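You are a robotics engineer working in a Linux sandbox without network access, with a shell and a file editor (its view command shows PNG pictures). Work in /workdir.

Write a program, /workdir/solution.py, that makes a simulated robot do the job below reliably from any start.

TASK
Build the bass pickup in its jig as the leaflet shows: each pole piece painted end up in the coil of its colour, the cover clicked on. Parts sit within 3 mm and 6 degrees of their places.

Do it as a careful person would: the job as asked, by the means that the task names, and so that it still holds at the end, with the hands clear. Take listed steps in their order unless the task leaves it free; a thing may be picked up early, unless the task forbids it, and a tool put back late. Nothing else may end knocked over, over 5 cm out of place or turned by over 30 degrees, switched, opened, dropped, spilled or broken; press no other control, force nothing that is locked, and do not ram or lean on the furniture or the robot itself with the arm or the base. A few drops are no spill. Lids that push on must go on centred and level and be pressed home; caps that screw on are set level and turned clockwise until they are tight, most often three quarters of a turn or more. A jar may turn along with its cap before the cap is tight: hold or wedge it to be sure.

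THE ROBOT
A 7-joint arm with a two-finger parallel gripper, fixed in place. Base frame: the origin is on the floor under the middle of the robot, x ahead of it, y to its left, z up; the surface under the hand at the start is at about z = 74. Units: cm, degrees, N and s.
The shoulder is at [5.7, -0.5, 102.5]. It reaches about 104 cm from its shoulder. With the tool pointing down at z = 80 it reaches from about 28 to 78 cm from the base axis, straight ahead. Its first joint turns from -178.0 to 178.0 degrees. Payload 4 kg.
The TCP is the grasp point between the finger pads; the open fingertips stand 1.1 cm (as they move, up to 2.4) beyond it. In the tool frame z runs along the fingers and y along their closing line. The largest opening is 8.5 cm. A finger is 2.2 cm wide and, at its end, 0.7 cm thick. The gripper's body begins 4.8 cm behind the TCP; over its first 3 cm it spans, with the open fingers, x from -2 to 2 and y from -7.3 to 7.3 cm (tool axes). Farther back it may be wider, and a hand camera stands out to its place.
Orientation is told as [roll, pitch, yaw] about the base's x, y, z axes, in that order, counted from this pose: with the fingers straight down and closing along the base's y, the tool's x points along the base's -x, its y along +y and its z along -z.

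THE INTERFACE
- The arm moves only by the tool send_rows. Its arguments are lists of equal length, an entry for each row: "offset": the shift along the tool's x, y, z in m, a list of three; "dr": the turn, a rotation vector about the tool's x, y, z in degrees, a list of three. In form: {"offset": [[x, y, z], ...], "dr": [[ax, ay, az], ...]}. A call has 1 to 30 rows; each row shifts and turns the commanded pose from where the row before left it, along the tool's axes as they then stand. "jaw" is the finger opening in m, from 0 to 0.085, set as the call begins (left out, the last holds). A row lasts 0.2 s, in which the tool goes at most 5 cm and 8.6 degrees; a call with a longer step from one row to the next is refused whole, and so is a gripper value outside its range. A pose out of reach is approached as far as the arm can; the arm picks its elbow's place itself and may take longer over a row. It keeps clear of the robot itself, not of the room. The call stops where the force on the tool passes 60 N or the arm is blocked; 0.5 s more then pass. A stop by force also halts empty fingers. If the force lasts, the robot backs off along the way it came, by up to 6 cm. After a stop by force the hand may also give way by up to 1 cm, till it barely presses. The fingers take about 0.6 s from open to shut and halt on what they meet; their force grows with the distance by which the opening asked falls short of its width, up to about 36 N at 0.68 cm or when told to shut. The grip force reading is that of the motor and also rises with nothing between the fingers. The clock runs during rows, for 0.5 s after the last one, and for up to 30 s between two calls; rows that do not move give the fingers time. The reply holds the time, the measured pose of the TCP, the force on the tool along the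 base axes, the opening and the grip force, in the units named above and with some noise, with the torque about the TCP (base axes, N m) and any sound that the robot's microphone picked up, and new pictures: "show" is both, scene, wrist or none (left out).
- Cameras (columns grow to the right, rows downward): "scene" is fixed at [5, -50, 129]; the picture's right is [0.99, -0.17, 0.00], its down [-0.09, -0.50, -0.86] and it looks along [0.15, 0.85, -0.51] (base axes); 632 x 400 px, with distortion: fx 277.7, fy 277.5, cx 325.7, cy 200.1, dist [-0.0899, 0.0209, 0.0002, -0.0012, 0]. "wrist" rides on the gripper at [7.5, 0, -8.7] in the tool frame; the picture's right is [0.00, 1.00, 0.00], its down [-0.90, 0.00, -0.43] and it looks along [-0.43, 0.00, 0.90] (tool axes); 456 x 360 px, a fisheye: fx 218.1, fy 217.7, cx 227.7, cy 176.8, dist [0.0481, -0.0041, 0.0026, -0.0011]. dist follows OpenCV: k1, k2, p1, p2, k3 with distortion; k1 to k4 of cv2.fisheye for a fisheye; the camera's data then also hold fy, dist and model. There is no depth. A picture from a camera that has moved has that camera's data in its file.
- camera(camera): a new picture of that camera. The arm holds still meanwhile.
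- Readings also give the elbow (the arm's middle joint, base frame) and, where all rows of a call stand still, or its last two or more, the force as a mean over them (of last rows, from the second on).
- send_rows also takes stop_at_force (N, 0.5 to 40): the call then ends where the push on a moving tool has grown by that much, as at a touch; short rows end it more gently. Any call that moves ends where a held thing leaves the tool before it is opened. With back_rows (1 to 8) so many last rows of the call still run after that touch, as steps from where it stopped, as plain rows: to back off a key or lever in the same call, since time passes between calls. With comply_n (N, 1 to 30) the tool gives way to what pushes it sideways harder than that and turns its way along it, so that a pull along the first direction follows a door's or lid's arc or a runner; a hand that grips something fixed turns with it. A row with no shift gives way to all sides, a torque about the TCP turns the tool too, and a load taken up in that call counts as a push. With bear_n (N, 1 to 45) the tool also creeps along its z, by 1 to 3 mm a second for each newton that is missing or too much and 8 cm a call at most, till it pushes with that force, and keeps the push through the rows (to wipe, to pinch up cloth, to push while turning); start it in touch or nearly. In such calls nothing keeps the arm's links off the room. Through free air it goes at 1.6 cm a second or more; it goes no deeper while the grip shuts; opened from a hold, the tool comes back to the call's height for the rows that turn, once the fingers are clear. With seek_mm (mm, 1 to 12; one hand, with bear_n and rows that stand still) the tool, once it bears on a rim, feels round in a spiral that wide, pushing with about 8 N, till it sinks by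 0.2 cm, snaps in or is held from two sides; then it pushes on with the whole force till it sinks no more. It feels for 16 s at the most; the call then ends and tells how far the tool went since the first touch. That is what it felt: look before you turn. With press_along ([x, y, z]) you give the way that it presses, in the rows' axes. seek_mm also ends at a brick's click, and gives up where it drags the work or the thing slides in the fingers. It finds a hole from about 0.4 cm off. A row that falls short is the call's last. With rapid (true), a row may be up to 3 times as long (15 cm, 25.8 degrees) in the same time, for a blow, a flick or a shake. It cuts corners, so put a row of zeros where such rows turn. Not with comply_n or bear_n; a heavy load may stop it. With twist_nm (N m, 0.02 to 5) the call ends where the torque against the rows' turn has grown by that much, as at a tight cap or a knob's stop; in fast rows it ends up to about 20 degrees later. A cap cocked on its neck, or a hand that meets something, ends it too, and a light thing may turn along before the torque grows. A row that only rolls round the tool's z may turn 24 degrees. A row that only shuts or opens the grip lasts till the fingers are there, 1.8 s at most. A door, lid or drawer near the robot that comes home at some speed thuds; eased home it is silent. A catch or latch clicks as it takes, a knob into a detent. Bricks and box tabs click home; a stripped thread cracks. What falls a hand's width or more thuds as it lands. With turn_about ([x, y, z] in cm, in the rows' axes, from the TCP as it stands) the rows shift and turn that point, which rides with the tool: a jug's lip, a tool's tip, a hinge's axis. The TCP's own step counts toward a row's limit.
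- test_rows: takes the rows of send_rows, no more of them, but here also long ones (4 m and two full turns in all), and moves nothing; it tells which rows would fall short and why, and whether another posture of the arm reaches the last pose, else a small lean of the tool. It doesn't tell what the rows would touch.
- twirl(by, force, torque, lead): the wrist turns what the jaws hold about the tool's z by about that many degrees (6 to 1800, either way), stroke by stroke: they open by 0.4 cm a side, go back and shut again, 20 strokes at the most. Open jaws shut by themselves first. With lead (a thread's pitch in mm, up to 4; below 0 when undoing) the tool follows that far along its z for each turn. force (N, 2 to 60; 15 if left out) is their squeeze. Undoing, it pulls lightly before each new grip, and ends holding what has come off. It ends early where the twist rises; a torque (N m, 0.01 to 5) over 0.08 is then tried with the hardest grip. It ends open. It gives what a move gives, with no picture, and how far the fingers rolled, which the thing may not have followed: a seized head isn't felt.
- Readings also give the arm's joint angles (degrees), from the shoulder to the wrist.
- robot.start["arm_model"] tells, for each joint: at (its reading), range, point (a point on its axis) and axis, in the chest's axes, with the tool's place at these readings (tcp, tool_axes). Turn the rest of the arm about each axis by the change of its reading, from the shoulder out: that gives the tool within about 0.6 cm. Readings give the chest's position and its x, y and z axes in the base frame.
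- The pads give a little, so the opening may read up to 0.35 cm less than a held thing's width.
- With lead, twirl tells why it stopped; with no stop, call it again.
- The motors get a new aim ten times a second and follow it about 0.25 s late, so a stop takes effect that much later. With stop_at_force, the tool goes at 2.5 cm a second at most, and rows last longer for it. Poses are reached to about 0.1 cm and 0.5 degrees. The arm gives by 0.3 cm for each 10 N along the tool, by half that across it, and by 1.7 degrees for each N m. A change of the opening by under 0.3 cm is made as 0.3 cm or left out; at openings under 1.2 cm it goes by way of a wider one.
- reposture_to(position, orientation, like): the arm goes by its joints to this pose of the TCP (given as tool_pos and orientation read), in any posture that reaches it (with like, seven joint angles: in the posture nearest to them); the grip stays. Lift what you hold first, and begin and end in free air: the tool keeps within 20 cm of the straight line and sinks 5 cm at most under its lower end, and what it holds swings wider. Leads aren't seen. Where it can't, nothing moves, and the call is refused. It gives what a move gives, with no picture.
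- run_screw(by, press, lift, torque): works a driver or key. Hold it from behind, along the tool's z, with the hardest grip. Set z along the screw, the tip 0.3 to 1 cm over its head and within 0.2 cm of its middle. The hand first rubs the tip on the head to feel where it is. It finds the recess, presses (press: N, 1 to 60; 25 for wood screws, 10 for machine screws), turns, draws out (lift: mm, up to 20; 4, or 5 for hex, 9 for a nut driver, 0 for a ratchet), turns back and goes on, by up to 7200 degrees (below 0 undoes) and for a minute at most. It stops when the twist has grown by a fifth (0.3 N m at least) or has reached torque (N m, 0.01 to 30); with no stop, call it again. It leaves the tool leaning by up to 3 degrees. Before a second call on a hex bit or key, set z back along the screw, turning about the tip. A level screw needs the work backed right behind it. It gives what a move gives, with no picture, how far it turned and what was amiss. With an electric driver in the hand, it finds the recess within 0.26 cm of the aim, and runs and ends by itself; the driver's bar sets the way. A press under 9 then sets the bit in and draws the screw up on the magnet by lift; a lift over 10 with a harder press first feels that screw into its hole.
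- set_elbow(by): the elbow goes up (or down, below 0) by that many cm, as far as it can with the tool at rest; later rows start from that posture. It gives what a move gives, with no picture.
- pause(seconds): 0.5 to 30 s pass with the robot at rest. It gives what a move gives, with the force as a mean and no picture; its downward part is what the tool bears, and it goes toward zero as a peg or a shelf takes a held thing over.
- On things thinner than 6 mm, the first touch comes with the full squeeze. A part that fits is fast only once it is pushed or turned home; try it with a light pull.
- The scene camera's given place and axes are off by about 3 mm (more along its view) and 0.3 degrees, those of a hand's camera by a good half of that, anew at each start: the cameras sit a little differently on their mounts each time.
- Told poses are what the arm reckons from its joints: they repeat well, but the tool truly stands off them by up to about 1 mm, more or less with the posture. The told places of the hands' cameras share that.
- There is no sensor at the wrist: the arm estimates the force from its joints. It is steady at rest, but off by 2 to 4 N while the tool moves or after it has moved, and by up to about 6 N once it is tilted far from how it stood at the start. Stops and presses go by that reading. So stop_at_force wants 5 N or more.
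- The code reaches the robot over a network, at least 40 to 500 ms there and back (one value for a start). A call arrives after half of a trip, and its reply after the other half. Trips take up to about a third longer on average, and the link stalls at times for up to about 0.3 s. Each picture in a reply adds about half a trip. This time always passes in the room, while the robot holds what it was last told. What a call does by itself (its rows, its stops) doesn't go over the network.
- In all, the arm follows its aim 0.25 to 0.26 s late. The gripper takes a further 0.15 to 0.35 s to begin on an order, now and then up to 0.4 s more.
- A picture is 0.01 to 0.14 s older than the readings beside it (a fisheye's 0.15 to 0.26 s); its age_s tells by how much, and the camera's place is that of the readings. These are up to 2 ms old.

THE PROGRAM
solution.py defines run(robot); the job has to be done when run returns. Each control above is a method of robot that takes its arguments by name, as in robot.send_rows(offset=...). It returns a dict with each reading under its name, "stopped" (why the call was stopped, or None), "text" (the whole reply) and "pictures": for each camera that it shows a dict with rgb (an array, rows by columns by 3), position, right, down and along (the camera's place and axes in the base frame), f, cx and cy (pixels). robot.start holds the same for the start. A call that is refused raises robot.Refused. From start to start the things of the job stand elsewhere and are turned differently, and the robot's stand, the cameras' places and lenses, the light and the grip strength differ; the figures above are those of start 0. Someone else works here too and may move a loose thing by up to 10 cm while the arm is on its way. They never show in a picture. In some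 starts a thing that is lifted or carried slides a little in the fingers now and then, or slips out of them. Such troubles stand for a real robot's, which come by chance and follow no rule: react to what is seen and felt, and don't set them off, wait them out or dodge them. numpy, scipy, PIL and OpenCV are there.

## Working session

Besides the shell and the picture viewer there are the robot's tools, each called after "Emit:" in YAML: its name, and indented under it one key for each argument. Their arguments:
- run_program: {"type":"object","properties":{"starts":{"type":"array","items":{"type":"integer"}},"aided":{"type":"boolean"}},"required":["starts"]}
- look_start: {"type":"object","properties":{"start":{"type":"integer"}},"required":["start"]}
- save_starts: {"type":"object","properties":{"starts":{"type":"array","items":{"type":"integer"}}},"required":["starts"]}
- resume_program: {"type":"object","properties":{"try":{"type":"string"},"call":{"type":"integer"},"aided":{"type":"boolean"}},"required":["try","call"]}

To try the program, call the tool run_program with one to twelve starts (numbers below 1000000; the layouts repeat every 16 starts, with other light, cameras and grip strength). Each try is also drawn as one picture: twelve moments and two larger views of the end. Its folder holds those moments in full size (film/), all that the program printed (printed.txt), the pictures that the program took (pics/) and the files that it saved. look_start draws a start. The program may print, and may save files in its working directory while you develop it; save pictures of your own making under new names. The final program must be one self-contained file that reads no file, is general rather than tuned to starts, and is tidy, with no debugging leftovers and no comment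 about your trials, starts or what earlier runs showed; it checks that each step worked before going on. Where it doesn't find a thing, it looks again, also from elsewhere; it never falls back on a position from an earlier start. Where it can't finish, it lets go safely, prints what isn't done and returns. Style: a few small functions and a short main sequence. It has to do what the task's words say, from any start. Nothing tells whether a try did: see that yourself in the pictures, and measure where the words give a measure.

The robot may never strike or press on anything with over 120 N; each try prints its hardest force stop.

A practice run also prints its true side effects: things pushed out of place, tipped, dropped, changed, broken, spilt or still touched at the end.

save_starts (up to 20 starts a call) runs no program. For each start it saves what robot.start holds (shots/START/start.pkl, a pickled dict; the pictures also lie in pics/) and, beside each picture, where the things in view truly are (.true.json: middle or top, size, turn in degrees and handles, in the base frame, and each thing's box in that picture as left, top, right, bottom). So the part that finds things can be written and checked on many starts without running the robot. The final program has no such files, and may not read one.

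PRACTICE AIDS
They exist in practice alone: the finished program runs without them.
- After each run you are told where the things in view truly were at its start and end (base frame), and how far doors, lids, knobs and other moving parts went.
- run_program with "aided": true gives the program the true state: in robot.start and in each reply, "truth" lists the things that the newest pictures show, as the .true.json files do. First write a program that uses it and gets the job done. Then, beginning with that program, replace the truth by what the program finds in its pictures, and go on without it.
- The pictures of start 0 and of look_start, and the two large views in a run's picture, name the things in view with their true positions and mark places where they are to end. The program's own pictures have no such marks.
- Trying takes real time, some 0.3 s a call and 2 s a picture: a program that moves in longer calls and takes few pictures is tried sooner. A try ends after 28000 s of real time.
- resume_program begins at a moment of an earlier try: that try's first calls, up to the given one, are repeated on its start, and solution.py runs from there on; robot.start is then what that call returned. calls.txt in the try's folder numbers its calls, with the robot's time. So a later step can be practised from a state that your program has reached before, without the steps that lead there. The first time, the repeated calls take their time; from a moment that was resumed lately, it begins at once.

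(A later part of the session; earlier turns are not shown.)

```bash
cd /workdir; ls; ls dev; cat mk; wc dev/sol.py; sed -n 1,420p dev/sol.py
```

```text
dev
mk
pics
runs
shots
solution.py
start0
allshow.py
base.py
brief.py
c1.py
cdrop.py
core.py
d1.py
d2.py
d3.py
d4.py
d5.py
drops.py
dropset.py
e1.py
e2.py
e3.py
ed.py
ev.py
mont.py
p1.py
p2.py
s1.py
showlog.py
slides.py
sol.py
sol_v1.py
t1.py
t2.py
t3.py
t4.py
t5.py
t6.py
trace.py
vis.py
#!/bin/bash
cd /workdir; (cat dev/sol.py dev/trace.py; echo "_INJECT = dict($1); _CAP = dict(${2:-pole=4, coil=3, cover=2})") > solution.py; python3 -m py_compile solution.py; rm -rf __pycache__
  821  5383 39592 dev/sol.py
"""Build a bass pickup in its jig: two coils, eight pole pieces, the cover.

Lengths are in cm and angles in degrees. A pose is a 4 x 4 matrix. A part's frame lies in the
middle of its top face, with x along the part and z up.
"""
from collections import namedtuple
from itertools import islice, product

import cv2
import numpy as np
from numpy.linalg import inv, norm
from scipy.ndimage import gaussian_filter1d, map_coordinates
from scipy.optimize import least_squares
from scipy.spatial.transform import Rotation

# tone: weights of red, green and blue under which the top face is brighter than what adjoins it.
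Part = namedtuple('Part', 'name size corner holes tone', defaults=((), None))
RED, BLUE, BRIGHT, BRASS = (1, -1.5, .5), (0, -1, 1), (.5, .5, 0), (.5, .5, -1)
POLE_X, PIN_X, ROW_Y = (-2.88, -.96, .96, 2.88), (-1.92, 1.92), 1.135
POLE_WIDTH, POLE_LENGTH = .96, 2.1
POLE = Part('pole', (POLE_WIDTH, POLE_WIDTH, POLE_LENGTH), POLE_WIDTH / 2)
COIL_HOLES = (*((x, 0, .465) for x in POLE_X), *((x, 0, .175) for x in PIN_X))
BLUE_COIL = Part('blue coil', (8.2, 2.12, 1.4), .5, COIL_HOLES, BLUE)
RED_COIL = Part('red coil', (8.2, 2.12, 1.4), .5, COIL_HOLES, RED)
COVER = Part('cover', (9.1, 5.1, 1.7), .4, tuple(product(POLE_X, (-ROW_Y, ROW_Y), [.52])), BRIGHT)
PLATE = Part('base plate', (9.5, 5.52, .3), .1, (), BRASS)
RACK = Part('pole rack', (17, 12, 1.5), .1, (), BRASS)
# The jig's block and its four low walls: sizes, and places in the plate's frame.
JIG = (((16, 11), (0, 0, -.3)), *(((6.7, .8), (0, y, .4)) for y in (-3.2, 3.2)), *(((.8, 3), (x, 0, .4)) for x in (-5.2, 5.2)))
RACK_HOLES = tuple(product((-6, -2, 2, 6), (-3, 3)))
GRIP_DEPTH = {BLUE_COIL: .65, RED_COIL: .65, COVER: .9}

TABLE = 74.
HEIGHTS = {PLATE: 2.9, RACK: 1.5, BLUE_COIL: 2.1, RED_COIL: 2.1, COVER: 2.4}  # of the top faces over the table
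RACK_TOP = TABLE + 2.9
CLEAR = TABLE + 9.3
HOVER = 2.5
SURVEYS = [((57, 25), (57, 0), (57, -25)), ((47, -35), (47, -12), (47, 12)), ((63, 35), (63, 12), (63, -12), (63, -35))]
TRIES = 5
TOOL_DOWN = np.diag([-1., 1., -1.])


# Geometry

def frame(place=(0, 0, 0), turn=(0, 0, 0)):
    """The pose with this origin and this rotation vector or matrix."""
    pose = np.eye(4)
    pose[:3, :3] = turn if np.ndim(turn) == 2 else Rotation.from_rotvec(turn, degrees=True).as_matrix()
    pose[:3, 3] = place
    return pose


def apply(pose, points):
    return np.asarray(points, float) @ pose[:3, :3].T + pose[:3, 3]


def unit(vectors):
    return vectors / (norm(vectors, axis=-1, keepdims=True) + 1e-9)


def grid(half, step):
    ticks = np.arange(-half, half + step / 2, step)
    return np.stack(np.broadcast_arrays(ticks[:, None], ticks, 0.), -1)


def turn_of(pose):
    return Rotation.from_matrix(pose[:3, :3]).as_rotvec(degrees=True)


def hand(place, yaw, lean=(0, 0)):
    """The tool pointing down, turned by yaw and leaning toward the base's (x, y)."""
    return frame(place, (lean[1], -lean[0], 0)) @ frame(turn=(0, 0, yaw)) @ frame(turn=TOOL_DOWN)


def tool_pose(reply):
    turn = Rotation.from_euler('xyz', reply['orientation'], degrees=True).as_matrix()
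    return frame(reply['tool_pos'], turn @ TOOL_DOWN)


def tip_depth(opening):
    """How far the fingertips stand beyond the TCP; the fingers swing on parallel links."""
    return np.sqrt(5.715 ** 2 - (opening / 2 - .6) ** 2) - 3.275


def finger_boxes(opening):
    """The x, y and z spans, in the tool frame, of each finger's pad, backing and linkage."""
    tip, side = tip_depth(opening), opening / 2
    one = [((-1.1, 1.1), (side, side + .7), (tip - 3.8, tip)),
           ((-.9, .9), (side, side + 1.3), (tip - 3.8, tip - .8)),
           ((-1.6, 1.6), (side, side + 3.3), (-6, tip - 4.1))]
    return [(x, (sign * y[0], sign * y[1]), z) for x, y, z in one for sign in (1, -1)]


def face_depth(part, x, y):
    """How far these points lie inside the outline of the part's top face."""
    a, b = abs(x) - part.size[0] / 2 + part.corner, abs(y) - part.size[1] / 2 + part.corner
    return part.corner - np.hypot(np.maximum(a, 0), np.maximum(b, 0)) - np.minimum(np.maximum(a, b), 0)


def depth_in(solids, points):
    """How deep points lie in the bench or in solids, which are (part, pose) pairs."""
    depths = TABLE - points[..., 2]
    for part, pose in solids:
        x, y, z = np.moveaxis(apply(inv(pose), points), -1, 0)
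        depths = np.maximum(depths, np.minimum(face_depth(part, x, y), -z))
    return depths


def pole_span(cosine):
    """How wide a pole is in a direction that has this cosine with its axis."""
    return POLE_LENGTH * abs(cosine) + POLE_WIDTH * np.sqrt(max(1 - cosine ** 2, 0))


def pole_axes(axes, sight):
    """For each pole, three directions: across it, away from the eye, and along it away from the eye."""
    across = unit(np.cross(axes, sight))
    return np.stack([across, np.cross(across, axes), axes * np.where((axes * sight).sum(1) < 0, -1, 1)[:, None]], 1)


def pole_skin(turns, lengths):
    """Points on a pole's side, in the directions of pole_axes."""
    turns, lengths = np.broadcast_arrays(np.radians(turns), lengths)
    return np.stack([POLE_WIDTH * np.cos(turns), POLE_WIDTH * np.sin(turns), POLE_LENGTH * lengths], -1).reshape(-1, 3) / 2


def rims(part):
    """Points on the edges of the top face, and the directions in which they leave that face."""
    x, y = np.array(part.size[:2]) / 2
    if part is PLATE:  # the jig's walls mirror the plate everywhere but at its corners
        xs, ys = x - np.linspace(.15, .55, 5), y - np.linspace(.15, .65, 5)
    else:
        xs, ys = np.arange(.15, x - part.corner, .3), np.arange(.1, y - part.corner, .2)
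    found = [(a * u, b * y, 0, 0, b, 0) for u, a, b in product(xs, (1, -1), (1, -1))]
    found += [(a * x, b * v, 0, a, 0, 0) for v, a, b in product(ys, (1, -1), (1, -1))]
    for u, v, radius in part.holes:
        for turn in np.linspace(0, 2 * np.pi, 20 if radius > .3 else 8, endpoint=False):
            found.append((u + radius * np.cos(turn), v + radius * np.sin(turn), 0, -np.cos(turn), -np.sin(turn), 0))
    return np.hsplit(np.array(found), 2)


# Seeing

class Shot:
    """A picture of the hand camera, with the table's colour made a neutral 1."""

    def __init__(self, reply, white, mount):
        self.lens = reply['pictures']['wrist']
        self.rgb = (self.lens['rgb'] / white).astype(np.float32)
        self.told = frame(self.lens['position'], np.column_stack([self.lens[k] for k in ('right', 'down', 'along')]))
        self.camera = self.told @ mount
        self.tool = tool_pose(reply)
        rows, columns = np.indices(self.rgb.shape[:2])
        self.free = np.float32((np.hypot(columns - self.lens['cx'], rows - self.lens['cy']) < 1.05 * self.lens['f'])
                               & (rows < self.lens['cy'] + .57 * self.lens['f']))
        for box in finger_boxes(reply['width']):
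            corners = self.project(apply(self.tool, list(product(*box))))
            cv2.fillConvexPoly(self.free, cv2.convexHull(np.int32(corners.round())), 0)

    def project(self, points, camera=None):
        seen = apply(inv(self.camera if camera is None else camera), points)
        radius = np.hypot(seen[..., 0], seen[..., 1]) + 1e-9
        angle = np.arctan2(radius, seen[..., 2])
        scale = angle * np.polyval([*self.lens['dist'][3::-1], 1], angle ** 2) / radius
        return seen[..., :2] * scale[..., None] * (self.lens['f'], self.lens['fy']) + (self.lens['cx'], self.lens['cy'])

    def sees(self, pixels):
        return map_coordinates(self.free, pixels[..., ::-1].T, order=1).T > .99

    def colours(self, points):
        return cv2.remap(self.rgb, np.float32(self.project(points)), None, cv2.INTER_LINEAR)

    def flatten(self, tone, plane, half, step):
        """A tone as it lies on a plane: values, where they are seen, and their places on the plane."""
        places = grid(half, step)
        pixels = self.project(apply(plane, places))
        values = cv2.remap(self.rgb @ np.float32(tone), np.float32(pixels), None, cv2.INTER_LINEAR)
        return values, self.sees(pixels), places

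    def edges(self, tone, points, outward, up, reach):
        """Where the tone falls most steeply near each point: pixels, normals and steepness."""
        pixels = self.project(points)
        along = self.project(points + .01 * np.cross(up, outward)) - pixels
        normals = along[:, ::-1] * (1, -1) / norm(along, axis=1)[:, None]
        normals *= np.sign(((self.project(points + .01 * outward) - pixels) * normals).sum(1))[:, None]
        steps = np.arange(-reach - 1, reach + 1.1, .25)
        line = pixels[:, None] + steps[:, None] * normals[:, None]
        profile = map_coordinates(self.rgb @ np.float32(tone), line[..., ::-1].T, order=3, mode='nearest').T
        fall = -4 * gaussian_filter1d(profile, 2.5, order=1, mode='nearest')
        peak = 4 + fall[:, 4:-4].argmax(1)
        a, b, c = (fall[np.arange(len(peak)), peak + k] for k in (-1, 0, 1))
        found = pixels + (steps[peak] + np.clip((a - c) / np.minimum(a - 2 * b + c, -1e-9), -2, 2) / 8)[:, None] * normals
        return found, normals, b * (b >= np.maximum(a, c)), self.sees(pixels) & self.sees(found)


def matches(shot, part, plane, reach, yaws=range(0, 180, 5)):
    """How well the part's top face matches the picture at places on a plane, and at which yaw."""
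    margin = 0 if part is COVER else .4 + part.size[1] / 8
    step = min(part.size[1] / 10, .4)
    span = round((np.hypot(*part.size[:2]) / 2 + margin) / step)
    tone, seen, places = shot.flatten(part.tone, plane, reach + span * step, step)
    tone = np.float32(np.maximum(tone, 0) * seen)
    x, y = np.mgrid[-span:span + 1, -span:span + 1] * step
    scores = []
    for yaw in np.radians(yaws):
        u, v = x * np.cos(yaw) + y * np.sin(yaw), y * np.cos(yaw) - x * np.sin(yaw)
        depth = face_depth(part, u, v)
        window = np.float32(depth > -margin)
        window /= window.sum()
        for hx, hy, r in part.holes:
            depth = np.minimum(depth, np.hypot(u - hx, v - hy) - r)
        model = np.clip(depth / step / 2 + .5, 0, 1)
        model -= (model * window).sum()
        model /= np.sqrt((model ** 2 * window).sum())
        match, mean, square = (cv2.matchTemplate(a, np.float32(b), cv2.TM_CCORR)
                               for a, b in ((tone, model * window), (tone, window), (tone ** 2, window)))
        scores.append(match / np.sqrt(np.maximum(square - mean ** 2, 0) + .05 ** 2))
    return np.max(scores, 0), places[span:-span, span:-span], np.array(yaws)[np.argmax(scores, 0)]


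def search(shot, part, plane, reach, limit=np.inf, **options):
    """The part's likeliest pose on a plane, short of x = limit, and its score from 0 to 1."""
    scores, places, yaws = matches(shot, part, plane, reach, **options)
    scores[apply(plane, places)[..., 0] > limit] = 0
    best = np.unravel_index(scores.argmax(), scores.shape)
    return plane @ frame(places[best], (0, 0, yaws[best])), scores[best]


def fit(shots, part, guess, spread):
    """The pose that lays the part's edges on those seen, and the share of them that agree.

    spread tells how far the guess may be off: along and about the part's x, y and z.
    """
    points, outward = rims(part)
    change = np.zeros(6)

    def pose(change):
        return guess @ frame(change[:3] * spread[:3], change[3:] * spread[3:])

    def misses(change):
        placed = apply(pose(change), points)
        return np.concatenate([((shot.project(placed) - found) * normals).sum(1)
                               for shot, (found, normals, _, _) in zip(shots, edges)])

    for reach in (4, 3, 2, 2):
        now = pose(change)
        edges = [shot.edges(part.tone, apply(now, points), outward @ now[:3, :3].T, now[:3, 2], reach) for shot in shots]
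        steep, seen = (np.concatenate([edge[k] for edge in edges]) for k in (2, 3))
        weights = seen * np.clip(steep / .04, 0, 1)
        change = least_squares(lambda c: np.r_[weights * np.arctan(misses(c) * 2 / reach) * reach, c], change).x
    agree = (abs(misses(change)) < .8) & (weights > .3)
    return pose(change), agree.sum() / max(seen.sum(), len(seen) / 2)


def paint(shot, tone, point):
    """Above 0 where the point shows red or blue paint, as the tone asks; below 0 for bare metal."""
    colour = shot.colours(point[None, None])[0, 0]
    return colour[np.argmax(tone)] / (colour.sum() + .01) - .4


def dots(shot, tone, plane, reach):
    """The middles of the painted pole ends that show on a plane."""
    values, seen, places = shot.flatten(tone, plane, reach + .8, .05)
    smooth = cv2.GaussianBlur(values, (0, 0), 2)
    peaks = (smooth == cv2.dilate(smooth, np.ones((25, 25)))) & (smooth > .04)
    radius = np.hypot(*np.mgrid[-16:17, -16:17]) * .05
    found = []
    for row, column in np.argwhere(peaks[16:-16, 16:-16]):
        near = np.s_[row:row + 33, column:column + 33]
        around = smooth[near][(radius > .7) & (radius < .8)]
        peak, ground = smooth[near][16, 16], np.median(around)
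        if peak - ground > .08 and around.max() < .6 * peak + .4 * ground and seen[near][radius < .5].all():
            weights = np.clip((values[near] - ground) / (peak - ground) - .4, 0, .3) * (radius < .7)
            if 70 < (weights > 0).sum() < 400:
                found.append(np.tensordot(weights, places[near], 2) / weights.sum())
    return [dot for dot in apply(plane, np.reshape(found, (-1, 3))) if paint(shot, tone, dot) > 0]


def shows_end(shot, coil, top):
    """Whether the coil's colour shows at this place about as strongly as round it, as it does not in an empty hole."""
    values, _, places = shot.flatten(coil.tone, frame(top), .9, .05)
    return values[norm(places, axis=-1) < .18].mean() > .6 * np.percentile(values, 75)


def difference(before, after, plane):
    """Where on a plane two pictures from one spot differ (above 0), agree (below 0) or do not show it (0)."""
    (old, seen, _), (new, also, _) = (shot.flatten(np.eye(3), plane, 24, .15) for shot in (before, after))
    seen &= also
    old, new = (np.sqrt(a / np.median(a[seen]) + .02) for a in (old, new))
    new -= (cv2.medianBlur(np.uint8(np.clip(128 + 400 * (new - old), 0, 255)), 35) - np.float32(128)) / 400
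    near = cv2.getStructuringElement(cv2.MORPH_CROSS, (3, 3))
    miss = np.maximum(new - cv2.dilate(old, near) - .05, cv2.erode(old, near) - new).max(-1)  # a shadow's going is no change
    return np.float32(np.clip((miss - .02) / .06, 0, 1) - .2) * seen


def pole_likeness(shot, middles, axes):
    """How much the picture looks like poles with these middles and axes: lengthwise stripes in an outline."""
    sight = unit(middles - shot.camera[:3, 3])
    basis = pole_axes(axes, sight)
    arc, lengths = np.array([20, 45, 75, 105, 135, 160]), np.linspace(-.85, .85, 7)
    outline, ahead = (middles[:, None] + np.r_[pole_skin([[0], [180]], lengths + k / 99), pole_skin([k - arc, k + arc], [[1], [-1]])] @ basis
                      for k in (0, 1))
    normals = unit(np.cross(sight[:, None], ahead - outline))
    inner, outer = (np.sqrt(shot.colours(outline + step * normals) + .02) for step in (-.07, .07))
    skin = np.sqrt(shot.colours(middles[:, None] + pole_skin(np.linspace(-140, -40, 7)[:, None], lengths) @ basis) + .02)
    skin = skin.reshape(-1, 7, 7, 3)
    edges, stripes, blots = (np.tanh(norm(steps, axis=-1) / .1).reshape(len(axes), -1).mean(1)
                             for steps in (outer - inner, np.diff(skin.mean(2), axis=1), np.diff(skin, axis=2) / 2))
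    return edges + stripes / 2 - blots


def fit_pole(shots, guess, solids):
    """The middle and the axis of the pole that best fits the pictures and rests on something, and its score."""
    random = np.random.default_rng(0)
    tries = np.c_[guess + .45 * random.normal(size=(4000, 3)), random.normal(size=(4000, 3)) * np.tile([(1, 1, 1), (1, 1, 0)], (2000, 1))]
    for spread in .25 * .75 ** np.arange(10):
        middles, axes = tries[:, :3], unit(tries[:, 3:])
        skin = middles[:, None] + pole_skin(np.arange(0, 360, 45)[:, None], np.linspace(-1, 1, 4)) @ pole_axes(axes, (0, .001, 1))
        scores = np.mean([pole_likeness(shot, middles, axes) for shot in shots], 0)
        scores -= .3 * np.minimum(abs(depth_in(solids, skin).max(1)), 1) + .15 * norm((middles - guess)[:, :2], axis=1) ** 2
        best = np.c_[middles, axes][np.argsort(-scores)[:60]]
        tries = np.r_[best, np.repeat(best, 10, 0) + spread * random.normal(size=(600, 6))]
    return best[0, :3], best[0, 3:], scores.max()


# Moving

class Unfinished(Exception):
    """A step of the job could not be done."""


def yaw_and_lean(tool):
    """The inverse of hand()."""
    axis = tool[:3, 2]
    sideways = max(norm(axis[:2]), 1e-9)
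    lean = axis[:2] / sideways * np.degrees(np.arctan2(sideways, -axis[2]))
    return np.r_[-turn_of(inv(hand((0, 0, 0), 0, lean)) @ tool)[2] % 360, lean]


def raised(pose, by):
    return frame((0, 0, by)) @ pose


class Arm:
    """The robot, with the pose that it was last told and the hand camera's calibration."""

    def __init__(self, robot):
        self.robot, self.reply = robot, robot.start
        self.aim = self.pose
        self.yaw = 180 + robot.start['joint angles'][6]
        self.shoulder = np.add(robot.start['chest position'], (6, 0, 0))
        self.white, self.mount, self.heard = None, np.eye(4), ''

    @property
    def pose(self):
        return tool_pose(self.reply)

    @property
    def opening(self):
        return self.reply['width']

    def reaches(self, tool):
        return norm(apply(tool, (0, 0, -30.95)) - self.shoulder) < 72.3

    def move(self, goal, step=4., rest=0, **options):
        """Go straight to a pose, never turning through yaw 0. Tells why the arm stopped, if it did."""
        start, end = (np.r_[pose[:3, 3], yaw_and_lean(pose)] for pose in (self.aim, goal))
        start[3] += 360 * round((self.yaw - start[3]) / 360)
        way = end - start
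        count = int(max(norm(way[:3]) / step, norm(way[3:]) / 7)) + 1
        shares = np.minimum(np.arange(count + rest + 1) / count, 1)
        for first in range(0, count + rest, 30):
            points = start + shares[first:first + 31, None] * way
            poses = [hand(point[:3], point[3], point[4:]) for point in points]
            rows = [inv(a) @ b for a, b in zip(poses, poses[1:])]
            self.reply = self.robot.send_rows(offset=[(row[:3, 3] / 100).tolist() for row in rows],
                                              dr=[turn_of(row).tolist() for row in rows], **options)
            self.aim, self.yaw = poses[-1], points[-1, 3]
            self.heard += str(self.reply.get('heard', ''))
            if self.reply['stopped'] or 'bear_n' in options:
                self.aim = self.pose
                if "row's line" in self.reply['text'] and norm(way[3:]) < .01:
                    along = way[:3] / norm(way[:3])
                    self.aim = frame(start[:3] + along * (along @ (self.pose[:3, 3] - start[:3])), goal[:3, :3])
                self.yaw = yaw_and_lean(self.aim)[0]
                break
        return self.reply['stopped']

    def travel(self, goal, **options):
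        """Go to a pose by way of a height at which the hand and its load clear the work."""
        for pose in (self.aim, goal):
            if pose[2, 3] < CLEAR - .1 and norm((goal - self.aim)[:2, 3]) > .5:
                if self.move(raised(pose, CLEAR - pose[2, 3])):
                    return self.reply['stopped']
        return self.move(goal, **options)

    def jaws(self, opening):
        self.move(self.aim, rest=3, jaw=opening / 100)

    def look(self, goal, opening=None):
        """Go to a pose and take a picture there."""
        self.travel(goal, rest=2, show='wrist', **({'jaw': opening / 100} if opening else {}))
        if 'wrist' not in self.reply['pictures']:
            self.move(self.aim, rest=2, show='wrist')
        drift = inv(self.aim) @ self.pose
        self.aim = self.aim @ frame(.4 * drift[:3, 3], .4 * turn_of(drift))
        if self.white is None:
            self.white = np.median(self.reply['pictures']['wrist']['rgb'][40:300, 60:400], axis=(0, 1))
        return Shot(self.reply, self.white, self.mount)

    def view(self, point, yaw, ahead=5., above=7.):
        """Look at a point that lies below the fingers, toward the camera; leans out if it is far."""
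        outward = (point - self.shoulder)[:2] / norm((point - self.shoulder)[:2])
        poses = [hand(point, yaw, outward * lean) @ frame((-ahead, 0, -above)) for lean in range(0, 46, 2)]
        return self.look(next(filter(self.reaches, poses), poses[-1]), 8.5)


# Finding things

def overview(arm, places, spots):
    """Look down on the bench from these spots, and note where the things show best."""
```

```bash
cd /workdir; sed -n 420,900p dev/sol.py
```

```text
    """Look down on the bench from these spots, and note where the things show best."""
    shots = [arm.look(hand((*spot, TABLE + 20), 180, (20, 0)), 8.5) for spot in spots]
    for part, height in HEIGHTS.items():
        if part in places and (part is PLATE or is_seated(places, part)):
            continue
        limit = places[PLATE][0, 3] + 13 if PLATE in places else np.inf  # the leaflet's drawings stand behind the jig
        pose, score = max((search(shot, part, frame((*shot.camera[:2, 3], TABLE + height)), 24, limit) for shot in shots),
                          key=lambda found: found[1])
        if score > (.85 if part is PLATE else .6):
            places[part] = pose


def locate(arm, places, part, measure):
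    """Measure a thing where it was last seen; if that fails, look over the bench for it and try again."""
    for spots in [()] + SURVEYS:
        if spots:
            overview(arm, places, spots)
        pose = measure(arm, part, places[part]) if part in places else None
        if pose is not None:
            places[part] = pose
            return pose
        places.pop(part, None)
    raise Unfinished(f'the {part.name} was not found')


def measure_plate(arm, part, guess):
    shot = arm.view(guess[:3, 3], 90, 6.5, 6.5)
    pose, share = fit([shot], part, search(shot, part, frame(guess[:3, 3]), 3)[0], (.3, .3, .1, 0, 0, 3))
    far_side_first = pose @ frame(turn=(0, 0, 0 if pose[0, 1] > 0 else 180))
    return far_side_first if share > .7 else None


def measure_loose(arm, part, guess):
    """A coil's or the cover's pose, however it leans, from a picture on either side of it."""
    shots, pose = [], guess
    for side in (-4, 4):
        shots.append(arm.view(pose[:3, 3] + side * pose[:3, 1] * (1, 1, 0) * np.sign(pose[:2, 1] @ guess[:2, 1]), 180))
        if len(shots) == 1:
            pose = search(shots[0], part, frame(guess[:3, 3]), 5)[0]
        pose, share = fit(shots, part, pose, (.5, .5, .6, 12, 6, 4))
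        if share < .6:
            return None
    return pose


def measure_rack(arm, part, guess):
    """The rack's pose; its poles' painted ends, seen from all round, also calibrate the camera."""
    guess = search(arm.view(guess[:3, 3], 180, 5, 8), part, frame(guess[:3, 3]), 6)[0]
    plane = frame((*guess[:2, 3], RACK_TOP))
    shots = [arm.view(plane[:3, 3], *view) for view in ((90, 1.5, 6.5), (180, 1.5, 6.5), (180, 7, 6.5), (270, 1.5, 6.5))]
    seen = [(shot, dot, k) for shot in shots for tone in (RED, BLUE) for dot in dots(shot, tone, plane, 9)
            for k, top in enumerate(rack_tops(guess)) if norm(dot - top) < 1.2]

    def poses(change):
        return frame(change[:3] * .2, change[3:6] * .2), guess @ frame((*change[6:8], 0), (0, 0, 3 * change[8]))

    def misses(change):
        mount, rack = poses(change)
        tops = rack_tops(rack) + np.pad(.1 * change[9:].reshape(-1, 2), ((0, 0), (0, 1)))
        return np.r_[change, 4 * np.ravel([shot.project(tops[k], shot.told @ mount) - shot.project(dot) for shot, dot, k in seen])]

    best = least_squares(misses, np.zeros(9 + 2 * len(RACK_HOLES)), loss='soft_l1')
    if len(seen) < 16 or best.fun.std() > 4:
        return None
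    arm.mount, rack = poses(best.x)
    return rack


def rack_tops(rack):
    return apply(rack, [(x, y, RACK_TOP - rack[2, 3]) for x, y in RACK_HOLES])


def seat_of(places, part):
    """Where a coil or the cover is to end."""
    return places[PLATE] @ frame((0, {BLUE_COIL: ROW_Y, RED_COIL: -ROW_Y, COVER: 0}[part], part.size[2]))


def solids_in(places, but=None):
    """What stands on the bench, as (part, pose) pairs."""
    jig = [(Part('jig', size, 0), places[PLATE] @ frame(place)) for size, place in JIG]
    leaflet = (Part('leaflet', (60, 120), 0), frame((*places[PLATE][:2, 3] + (15, 0), TABLE), (0, -54, 0)))
    return jig + [leaflet] + [(part, pose) for part, pose in places.items() if part is not but]


def is_seated(places, part):
    if part not in (BLUE_COIL, RED_COIL, COVER):
        return False
    ends = [(x * part.size[0] / 2, 0, 0) for x in (-1, 1)]
    return norm(np.sort(apply(inv(seat_of(places, part)) @ places[part], ends), axis=0) - ends, axis=1).max() < .4


# Handling

def intrusion(tool, opening, solids):
    """How deep the hand would reach into the bench or into solids."""
    boxes = finger_boxes(opening) + [((-4, 4), (-7.3, 7.3), (-8, -4.8)), ((4, 9.5), (-2.5, 2.5), (-11, -6.5))]
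    points = [point for box in boxes for point in product(*(np.linspace(*span, 4) for span in box))]
    return depth_in(solids, apply(tool, points)).max()


def best_grip(arm, part, grips, solids):
    """Of grips given as (cost, tool pose, opening), the pose and opening of the best that has room and reach."""
    best = (np.inf, None, None)
    for cost, tool, opening in sorted(grips, key=lambda grip: grip[0]):
        if cost < best[0] and 30 < yaw_and_lean(tool)[0] < 330 and arm.reaches(raised(tool, CLEAR - tool[2, 3])):
            cost += 100 * max(intrusion(tool, opening, solids) + .2, 0)
            best = min(best, (cost, tool, opening), key=lambda grip: grip[0])
    if best[1] is None:
        raise Unfinished(f'the {part.name} is out of reach')
    return best[1:]


def side_grips(part, pose):
    """Ways to grip a coil or the cover by its long sides; the squarer, the less they cost."""
    roll = np.degrees(np.arcsin(pose[2, 1]))
    for flip, shift, pitch, skew, play in product((0, 180), (0, -1, 1, -2, 2), (0, -5, 5, -10, 10, -15, 15, -22, 22),
                                                  (0, -roll / 3, -roll / 1.5, -roll, -5, 5, -10, 10), (1.2, .7)):
        tool = pose @ frame((shift, 0, -GRIP_DEPTH[part]), (skew, pitch, 0)) @ hand((0, 0, tip_depth(part.size[1])), flip)
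        cost = 3 * abs(shift) + abs(pitch) + 1.5 * abs(skew) - 4 * play + abs(yaw_and_lean(tool)[0] - 150) / 60
        yield cost, tool, part.size[1] + play


def pole_grips(middle, axis):
    """Ways to grip a stray pole from above; the squarer and the fuller, the less they cost."""
    heading = np.degrees(np.arctan2(axis[1], axis[0]))
    leans = [(0, 0), *(lean for tilt in (-20, -10, 10, 20) for lean in ((tilt, 0), (0, tilt)))]
    for yaw, lean in product(np.arange(0, 360, 22.5), leans):
        over = hand(middle, heading + yaw, lean)
        x, y, z = axis @ over[:3, :3]
        line = np.linspace(-.5, .5, 21) * POLE_LENGTH
        for shift, depth, play in product((0, -.5, .5, -1, 1), (.6, .75, .9), (1.1, .6)):
            tip = depth - pole_span(z) / 2
            touch = np.count_nonzero((abs(line * x - shift) < 1.1) & (line * z < tip - .1)) / 10
            cost = 40 * abs(y) * np.sqrt(abs(1 - y * y)) + 3 * abs(y) + norm(lean) / 4 + 2 * abs(shift) - 4 * play
            if touch > .3:
                yield (cost - 12 * min(touch, 1.2) - 15 * depth, over @ frame((shift, 0, tip - tip_depth(pole_span(y)))),
                       pole_span(y) + play)


def close_on(arm, tool, least, most):
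    """Go down to a pose and grip; lets go again unless the width of what is held lies in this range."""
    start, opening = arm.aim, arm.opening
    if not arm.move(tool, step=.3, stop_at_force=8) or norm((arm.pose - tool)[:3, 3]) < .25:
        arm.jaws(0)
        if least < arm.opening < most:
            return True
        arm.jaws(opening)
    arm.move(start)
    return False


def pick_loose(arm, places, part):
    """Take up a coil or the cover. Gives its pose in the tool frame, or None if it was missed."""
    pose = locate(arm, places, part, measure_loose)
    tool, opening = best_grip(arm, part, side_grips(part, pose), solids_in(places, part))
    shot = arm.look(tool @ frame((0, 0, -HOVER)), opening)
    now, share = fit([shot], part, pose, (.3, .3, .05, 1, 1, 2))
    if share < .6 or not close_on(arm, now @ inv(pose) @ tool, part.size[1] - .4, part.size[1] + .45):
        return None
    return inv(arm.pose) @ now


def insert(arm, held, seat, entry, release):
    """Lower a held part into its seat, feeling for the way in if it catches.

    entry and release are the heights over the seat at which it can catch and at which it can be let go.
    """
    tool = seat @ inv(held)
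    arm.move(raised(tool, entry + .35), step=1, rest=1)
    if arm.move(raised(tool, release), step=.06, stop_at_force=5) and arm.pose[2, 3] > tool[2, 3] + release + .15:
        arm.move(arm.aim, rest=2, bear_n=5, seek_mm=4)
    height = arm.pose[2, 3] - tool[2, 3]
    if height < release - .15:
        arm.move(raised(arm.aim, release - height), step=.2)
    return height < release + .2


def carry_in(arm, part, held, seat, entry, release):
    """Bring a held coil or cover to its seat. Tells whether it went in; it is still held either way."""
    seat = seat @ frame(turn=(0, 0, 0 if (seat @ inv(held))[1, 0] < 0 else 180))
    arm.move(arm.aim @ frame((0, 0, -HOVER)), step=1)
    for _ in range(3):
        shot = arm.look(raised(seat, entry + 1.2) @ inv(held))
        guess = search(shot, part, shot.tool @ held, 1.5, yaws=[0])[0]
        pose, share = fit([shot], part, guess, (.4, .2, .4, 6, 6, 2))
        if arm.opening < part.size[1] - .5 or share < .5:
            return False
        held = inv(shot.tool) @ pose
        if insert(arm, held, seat, entry, release):
            return True
    return False


def inspect(arm, places, part, yaw=90):
    """Whether a coil or the cover is seen to sit in its seat."""
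    seat = seat_of(places, part)
    shot = arm.view(seat[:3, 3], yaw, 5.5, 5.5)
    pose, share = fit([shot], part, search(shot, part, seat, 1.5)[0], (.3, .3, .5, 3, 5, 3))
    if share > .5:
        places[part] = pose
    return share > .5 and is_seated(places, part)


def let_go(arm):
    arm.jaws(min(arm.opening + .9, 8.5))
    arm.move(raised(arm.aim, 2), step=1)


def set_down(arm, tool):
    """Put what is held down on the bench, with the tool at this pose."""
    if not (arm.move(raised(arm.aim, HOVER), step=1) or arm.travel(raised(tool, .7), rest=1)):
        arm.move(tool, step=.1, stop_at_force=5)
    let_go(arm)


# Poles that go astray

def watch(arm, places):
    """Pictures of the bench round the jig and the rack, always from the same spots."""
    spots = ((-1, 0), (-1, 11), (-1, 22), (-14, 22), (-14, 11), (-14, 0))
    return [arm.look(hand((*places[PLATE][:2, 3] + spot, TABLE + 14), 180, (20, 0)), 8.5) for spot in spots]


def changed_spots(arm, places, before, tops):
    """The places where something small has appeared since the pictures before, poles with these tops aside."""
    after = watch(arm, places)
    for shot, top, down in product(after, tops, (0, .4, .8, 1.3)):
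        if down < 1 or top[2] < RACK_TOP + .5:
            cv2.circle(shot.free, np.int32(shot.project(top - (0, 0, down)).round()).tolist(), 6, 0, -1)
    votes, spots = [], []
    for height in (.5, 1.1, 2, 2.6, 3.1, 3.8, 4.8, 5.4):
        plane = frame((*places[PLATE][:2, 3] + (0, 8), TABLE + height))
        change = sum(difference(old, new, plane) for old, new in zip(before, after))
        spots.append(apply(plane, grid(24, .15)))
        small = cv2.GaussianBlur(change, (0, 0), 2.7) - np.maximum(cv2.GaussianBlur(change, (0, 0), 13), 0)
        votes.append(small * (depth_in(solids_in(places), spots[-1]) < -.3))
    votes, spots = np.ravel(votes), np.reshape(spots, (-1, 3))
    while votes.max() > .6:
        spot = spots[votes.argmax()]
        yield spot
        votes[norm((spots - spot)[:, :2], axis=1) < 2] = 0


def measure_pole(arm, places, coil, guess):
    """The middle of a pole near this place and its axis toward the painted end, or None."""
    solids = solids_in(places)
    shots = [arm.view(guess, yaw, ahead) for yaw, ahead in ((90, -2), (180, 4), (180, 12), (270, -2))]
    sights = [guess + (0, 0, .5) + np.linspace(.05, .4, 12)[:, None] * (shot.camera[:3, 3] - guess) for shot in shots]
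    shots = [shot for shot, sight in zip(shots, sights) if depth_in(solids, sight).max() < 0] or shots
    middle, axis, score = fit_pole(shots, guess, solids)

    def painted(way):
        end = middle + way * POLE_LENGTH / 2
        return sum(paint(shot, coil.tone, end) for shot in shots if unit(shot.camera[:3, 3] - end) @ way > .3)

    return (middle, max(axis, -axis, key=painted)) if score > .4 else None


def spare_spot(places):
    return np.r_[places[PLATE][:2, 3] + (-13.5, 10.5), TABLE]


def move_pole(arm, places, middle, axis, tops):
    """Bring a stray pole to the spare spot; if it is there, turn it a quarter turn toward upright."""
    there = norm((middle - spare_spot(places))[:2]) < 3
    level = frame(middle, (0, 0, np.degrees(np.arctan2(-axis[0], axis[1]))))
    if there and abs(axis[1]) > .8:
        level[2, 3] = TABLE + POLE_WIDTH / 2
        tool, opening, turn = level @ hand((0, .5, -.33), 90, (0, -55)) @ frame((1.1, 0, -tip_depth(POLE_WIDTH))), 2.2, 90
    elif there and axis[2] < -.8:
        level = frame(middle)
        tool, opening, turn = level @ hand((0, 0, .3 + tip_depth(POLE_WIDTH)), 90), 2.2, -55
    else:
        solids = solids_in(places) + [(POLE, frame(top)) for top in tops if norm((top - middle)[:2]) > .9]
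        (tool, opening), turn = best_grip(arm, POLE, pole_grips(middle, axis), solids), 0
    carry = min((frame(spare_spot(places), (0, 0, yaw)) @ frame(turn=(turn, 0, 0)) @ inv(level) for yaw in (0, 180)),
                key=lambda carry: norm(yaw_and_lean(carry @ tool)[0] - yaw_and_lean(tool)[0] * bool(turn) - 180 * (not turn)))
    goal = raised(carry @ tool, pole_span(carry[2, :3] @ axis) / 2 + .05)
    arm.travel(raised(tool, HOVER), jaw=opening / 100, rest=1)
    if close_on(arm, tool, .6, opening):
        set_down(arm, raised(goal, max(intrusion(goal, opening, []) + .1, 0)))


def stand_up(arm, places, coil, before, tops):
    """Find a stray pole and stand it on the spare spot, painted end up. Gives its top, or None."""
    for _ in range(TRIES):
        found = (measure_pole(arm, places, coil, spot) for spot in islice(changed_spots(arm, places, before, tops), 4))
        middle, axis = next(filter(None, found), (None, None))
        if middle is None:
            break
        if norm((middle - spare_spot(places))[:2]) < 3 and axis[2] > .9:
            return np.r_[middle[:2], TABLE + POLE_LENGTH]
        move_pole(arm, places, middle, axis, tops)
    return None


# The steps of the leaflet

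def mount_coil(arm, places, coil):
    for _ in range(TRIES):
        held = pick_loose(arm, places, coil)
        if held is not None:
            carry_in(arm, coil, held, seat_of(places, coil), 1., .62)
            let_go(arm)
            if inspect(arm, places, coil):
                return
    raise Unfinished(f'the {coil.name} does not sit on its pins')


def next_in_rack(arm, places, coil):
    """The top of the nearest pole of the coil's colour in the rack, or None."""
    plane = frame((*places[RACK][:2, 3], RACK_TOP))
    return min(dots(arm.view(plane[:3, 3], 180, 5, 6.5), coil.tone, plane, 8), key=lambda top: top[0], default=None)


def pick_pole(arm, coil, top):
    """Take up an upright pole. Gives the pose of its top in the tool frame, or None if it was missed."""
    grips = [frame(top) @ hand((0, 0, -.75), 180, (lean, 0)) @ frame((0, 0, -tip_depth(POLE_WIDTH))) for lean in range(0, 30, 2)]
    tool = next((grip for grip in grips if arm.reaches(raised(grip, CLEAR - grip[2, 3]))), grips[-1])
    tops = dots(arm.look(raised(tool, HOVER), 2.4), coil.tone, frame(top), .6)
    if len(tops) != 1 or not close_on(arm, frame(tops[0] - top) @ tool, .6, 1.4):
        return None
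    held = inv(arm.pose) @ frame(tops[0])
    held[1, 3] = 0
    return held


def set_pole(arm, places, held, top):
    """Bring a held pole to its hole; if it will not go in, stand it on the spare spot."""
    arm.move(raised(arm.aim, HOVER), step=1)
    for _ in range(2):
        if arm.opening < .5 or arm.travel(raised(frame(top), 2.4) @ inv(held), rest=1) or insert(arm, held, frame(top), 1.4, .8):
            return let_go(arm)
    return set_down(arm, frame(spare_spot(places) + (0, 0, POLE_LENGTH)) @ inv(held))


def pole_tops(places, coil):
    """Where the tops of a coil's poles are to end, from the rack's side on."""
    holes = apply(places[coil], [(x, 0, 0) for x in POLE_X])
    return [np.r_[hole[:2], places[PLATE][2, 3] + POLE_LENGTH] for hole in sorted(holes, key=lambda hole: -hole[1])]


def fill_coil(arm, places, coil, before, tops):
    """Set poles till each hole of the coil shows one. tops are the places of the other poles; gives those of the new ones."""
    count = None
    for _ in range(len(POLE_X) + TRIES):
        aslant, above = (arm.view(seat_of(places, coil)[:3, 3], 180, ahead, 5.5) for ahead in (0, 6.5))
        places[coil] = fit([above], coil, seat_of(places, coil), (.2, .2, 0, 0, 0, 2))[0]
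        full, empty = [], []
        for top in pole_tops(places, coil):
            (full if shows_end(above, coil, top) and shows_end(aslant, coil, top) else empty).append(top)
        if not empty:
            return full
        top = stand_up(arm, places, coil, before, tops + full) if len(empty) == count else None
        top = next_in_rack(arm, places, coil) if top is None else top
        held = None if top is None else pick_pole(arm, coil, top)
        if held is not None:
            set_pole(arm, places, held, empty[0])
        count = len(empty)
    raise Unfinished(f'a pole is missing in the {coil.name}')


def press_cover(arm, places):
    """Push on the cover's long edges, beside the poles, harder and harder till it snaps."""
    tool = seat_of(places, COVER) @ hand((0, 0, tip_depth(4.1)), 180)
    arm.travel(raised(tool, 1.5), jaw=.041, rest=2)
    arm.move(tool, step=.1, stop_at_force=6)
    for _ in range(14):
        if 'snap' in arm.heard or arm.reply['ft_force'][2] > 50 or arm.move(raised(arm.aim, -.2), rest=2):
            break
    arm.move(raised(tool, 2.5), step=.5)


def mount_cover(arm, places):
    for _ in range(TRIES):
        held = pick_loose(arm, places, COVER)
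        if held is not None:
            carry_in(arm, COVER, held, seat_of(places, COVER), 1.4, .3)
            let_go(arm)
            inspect(arm, places, COVER)
            press_cover(arm, places)
            if inspect(arm, places, COVER):
                return
    raise Unfinished('the cover is not on')


def run(robot):
    arm, places = Arm(robot), {}
    try:
        overview(arm, places, SURVEYS[0])
        locate(arm, places, RACK, measure_rack)
        locate(arm, places, PLATE, measure_plate)
        for coil in (BLUE_COIL, RED_COIL):
            mount_coil(arm, places, coil)
        before = watch(arm, places)
        tops = list(rack_tops(places[RACK]))
        for coil in (BLUE_COIL, RED_COIL):
            tops += fill_coil(arm, places, coil, before, tops)
        mount_cover(arm, places)
    except (Unfinished, robot.Refused) as trouble:
        print('Not finished:', trouble)
    arm.move(raised(arm.aim, 8))
```

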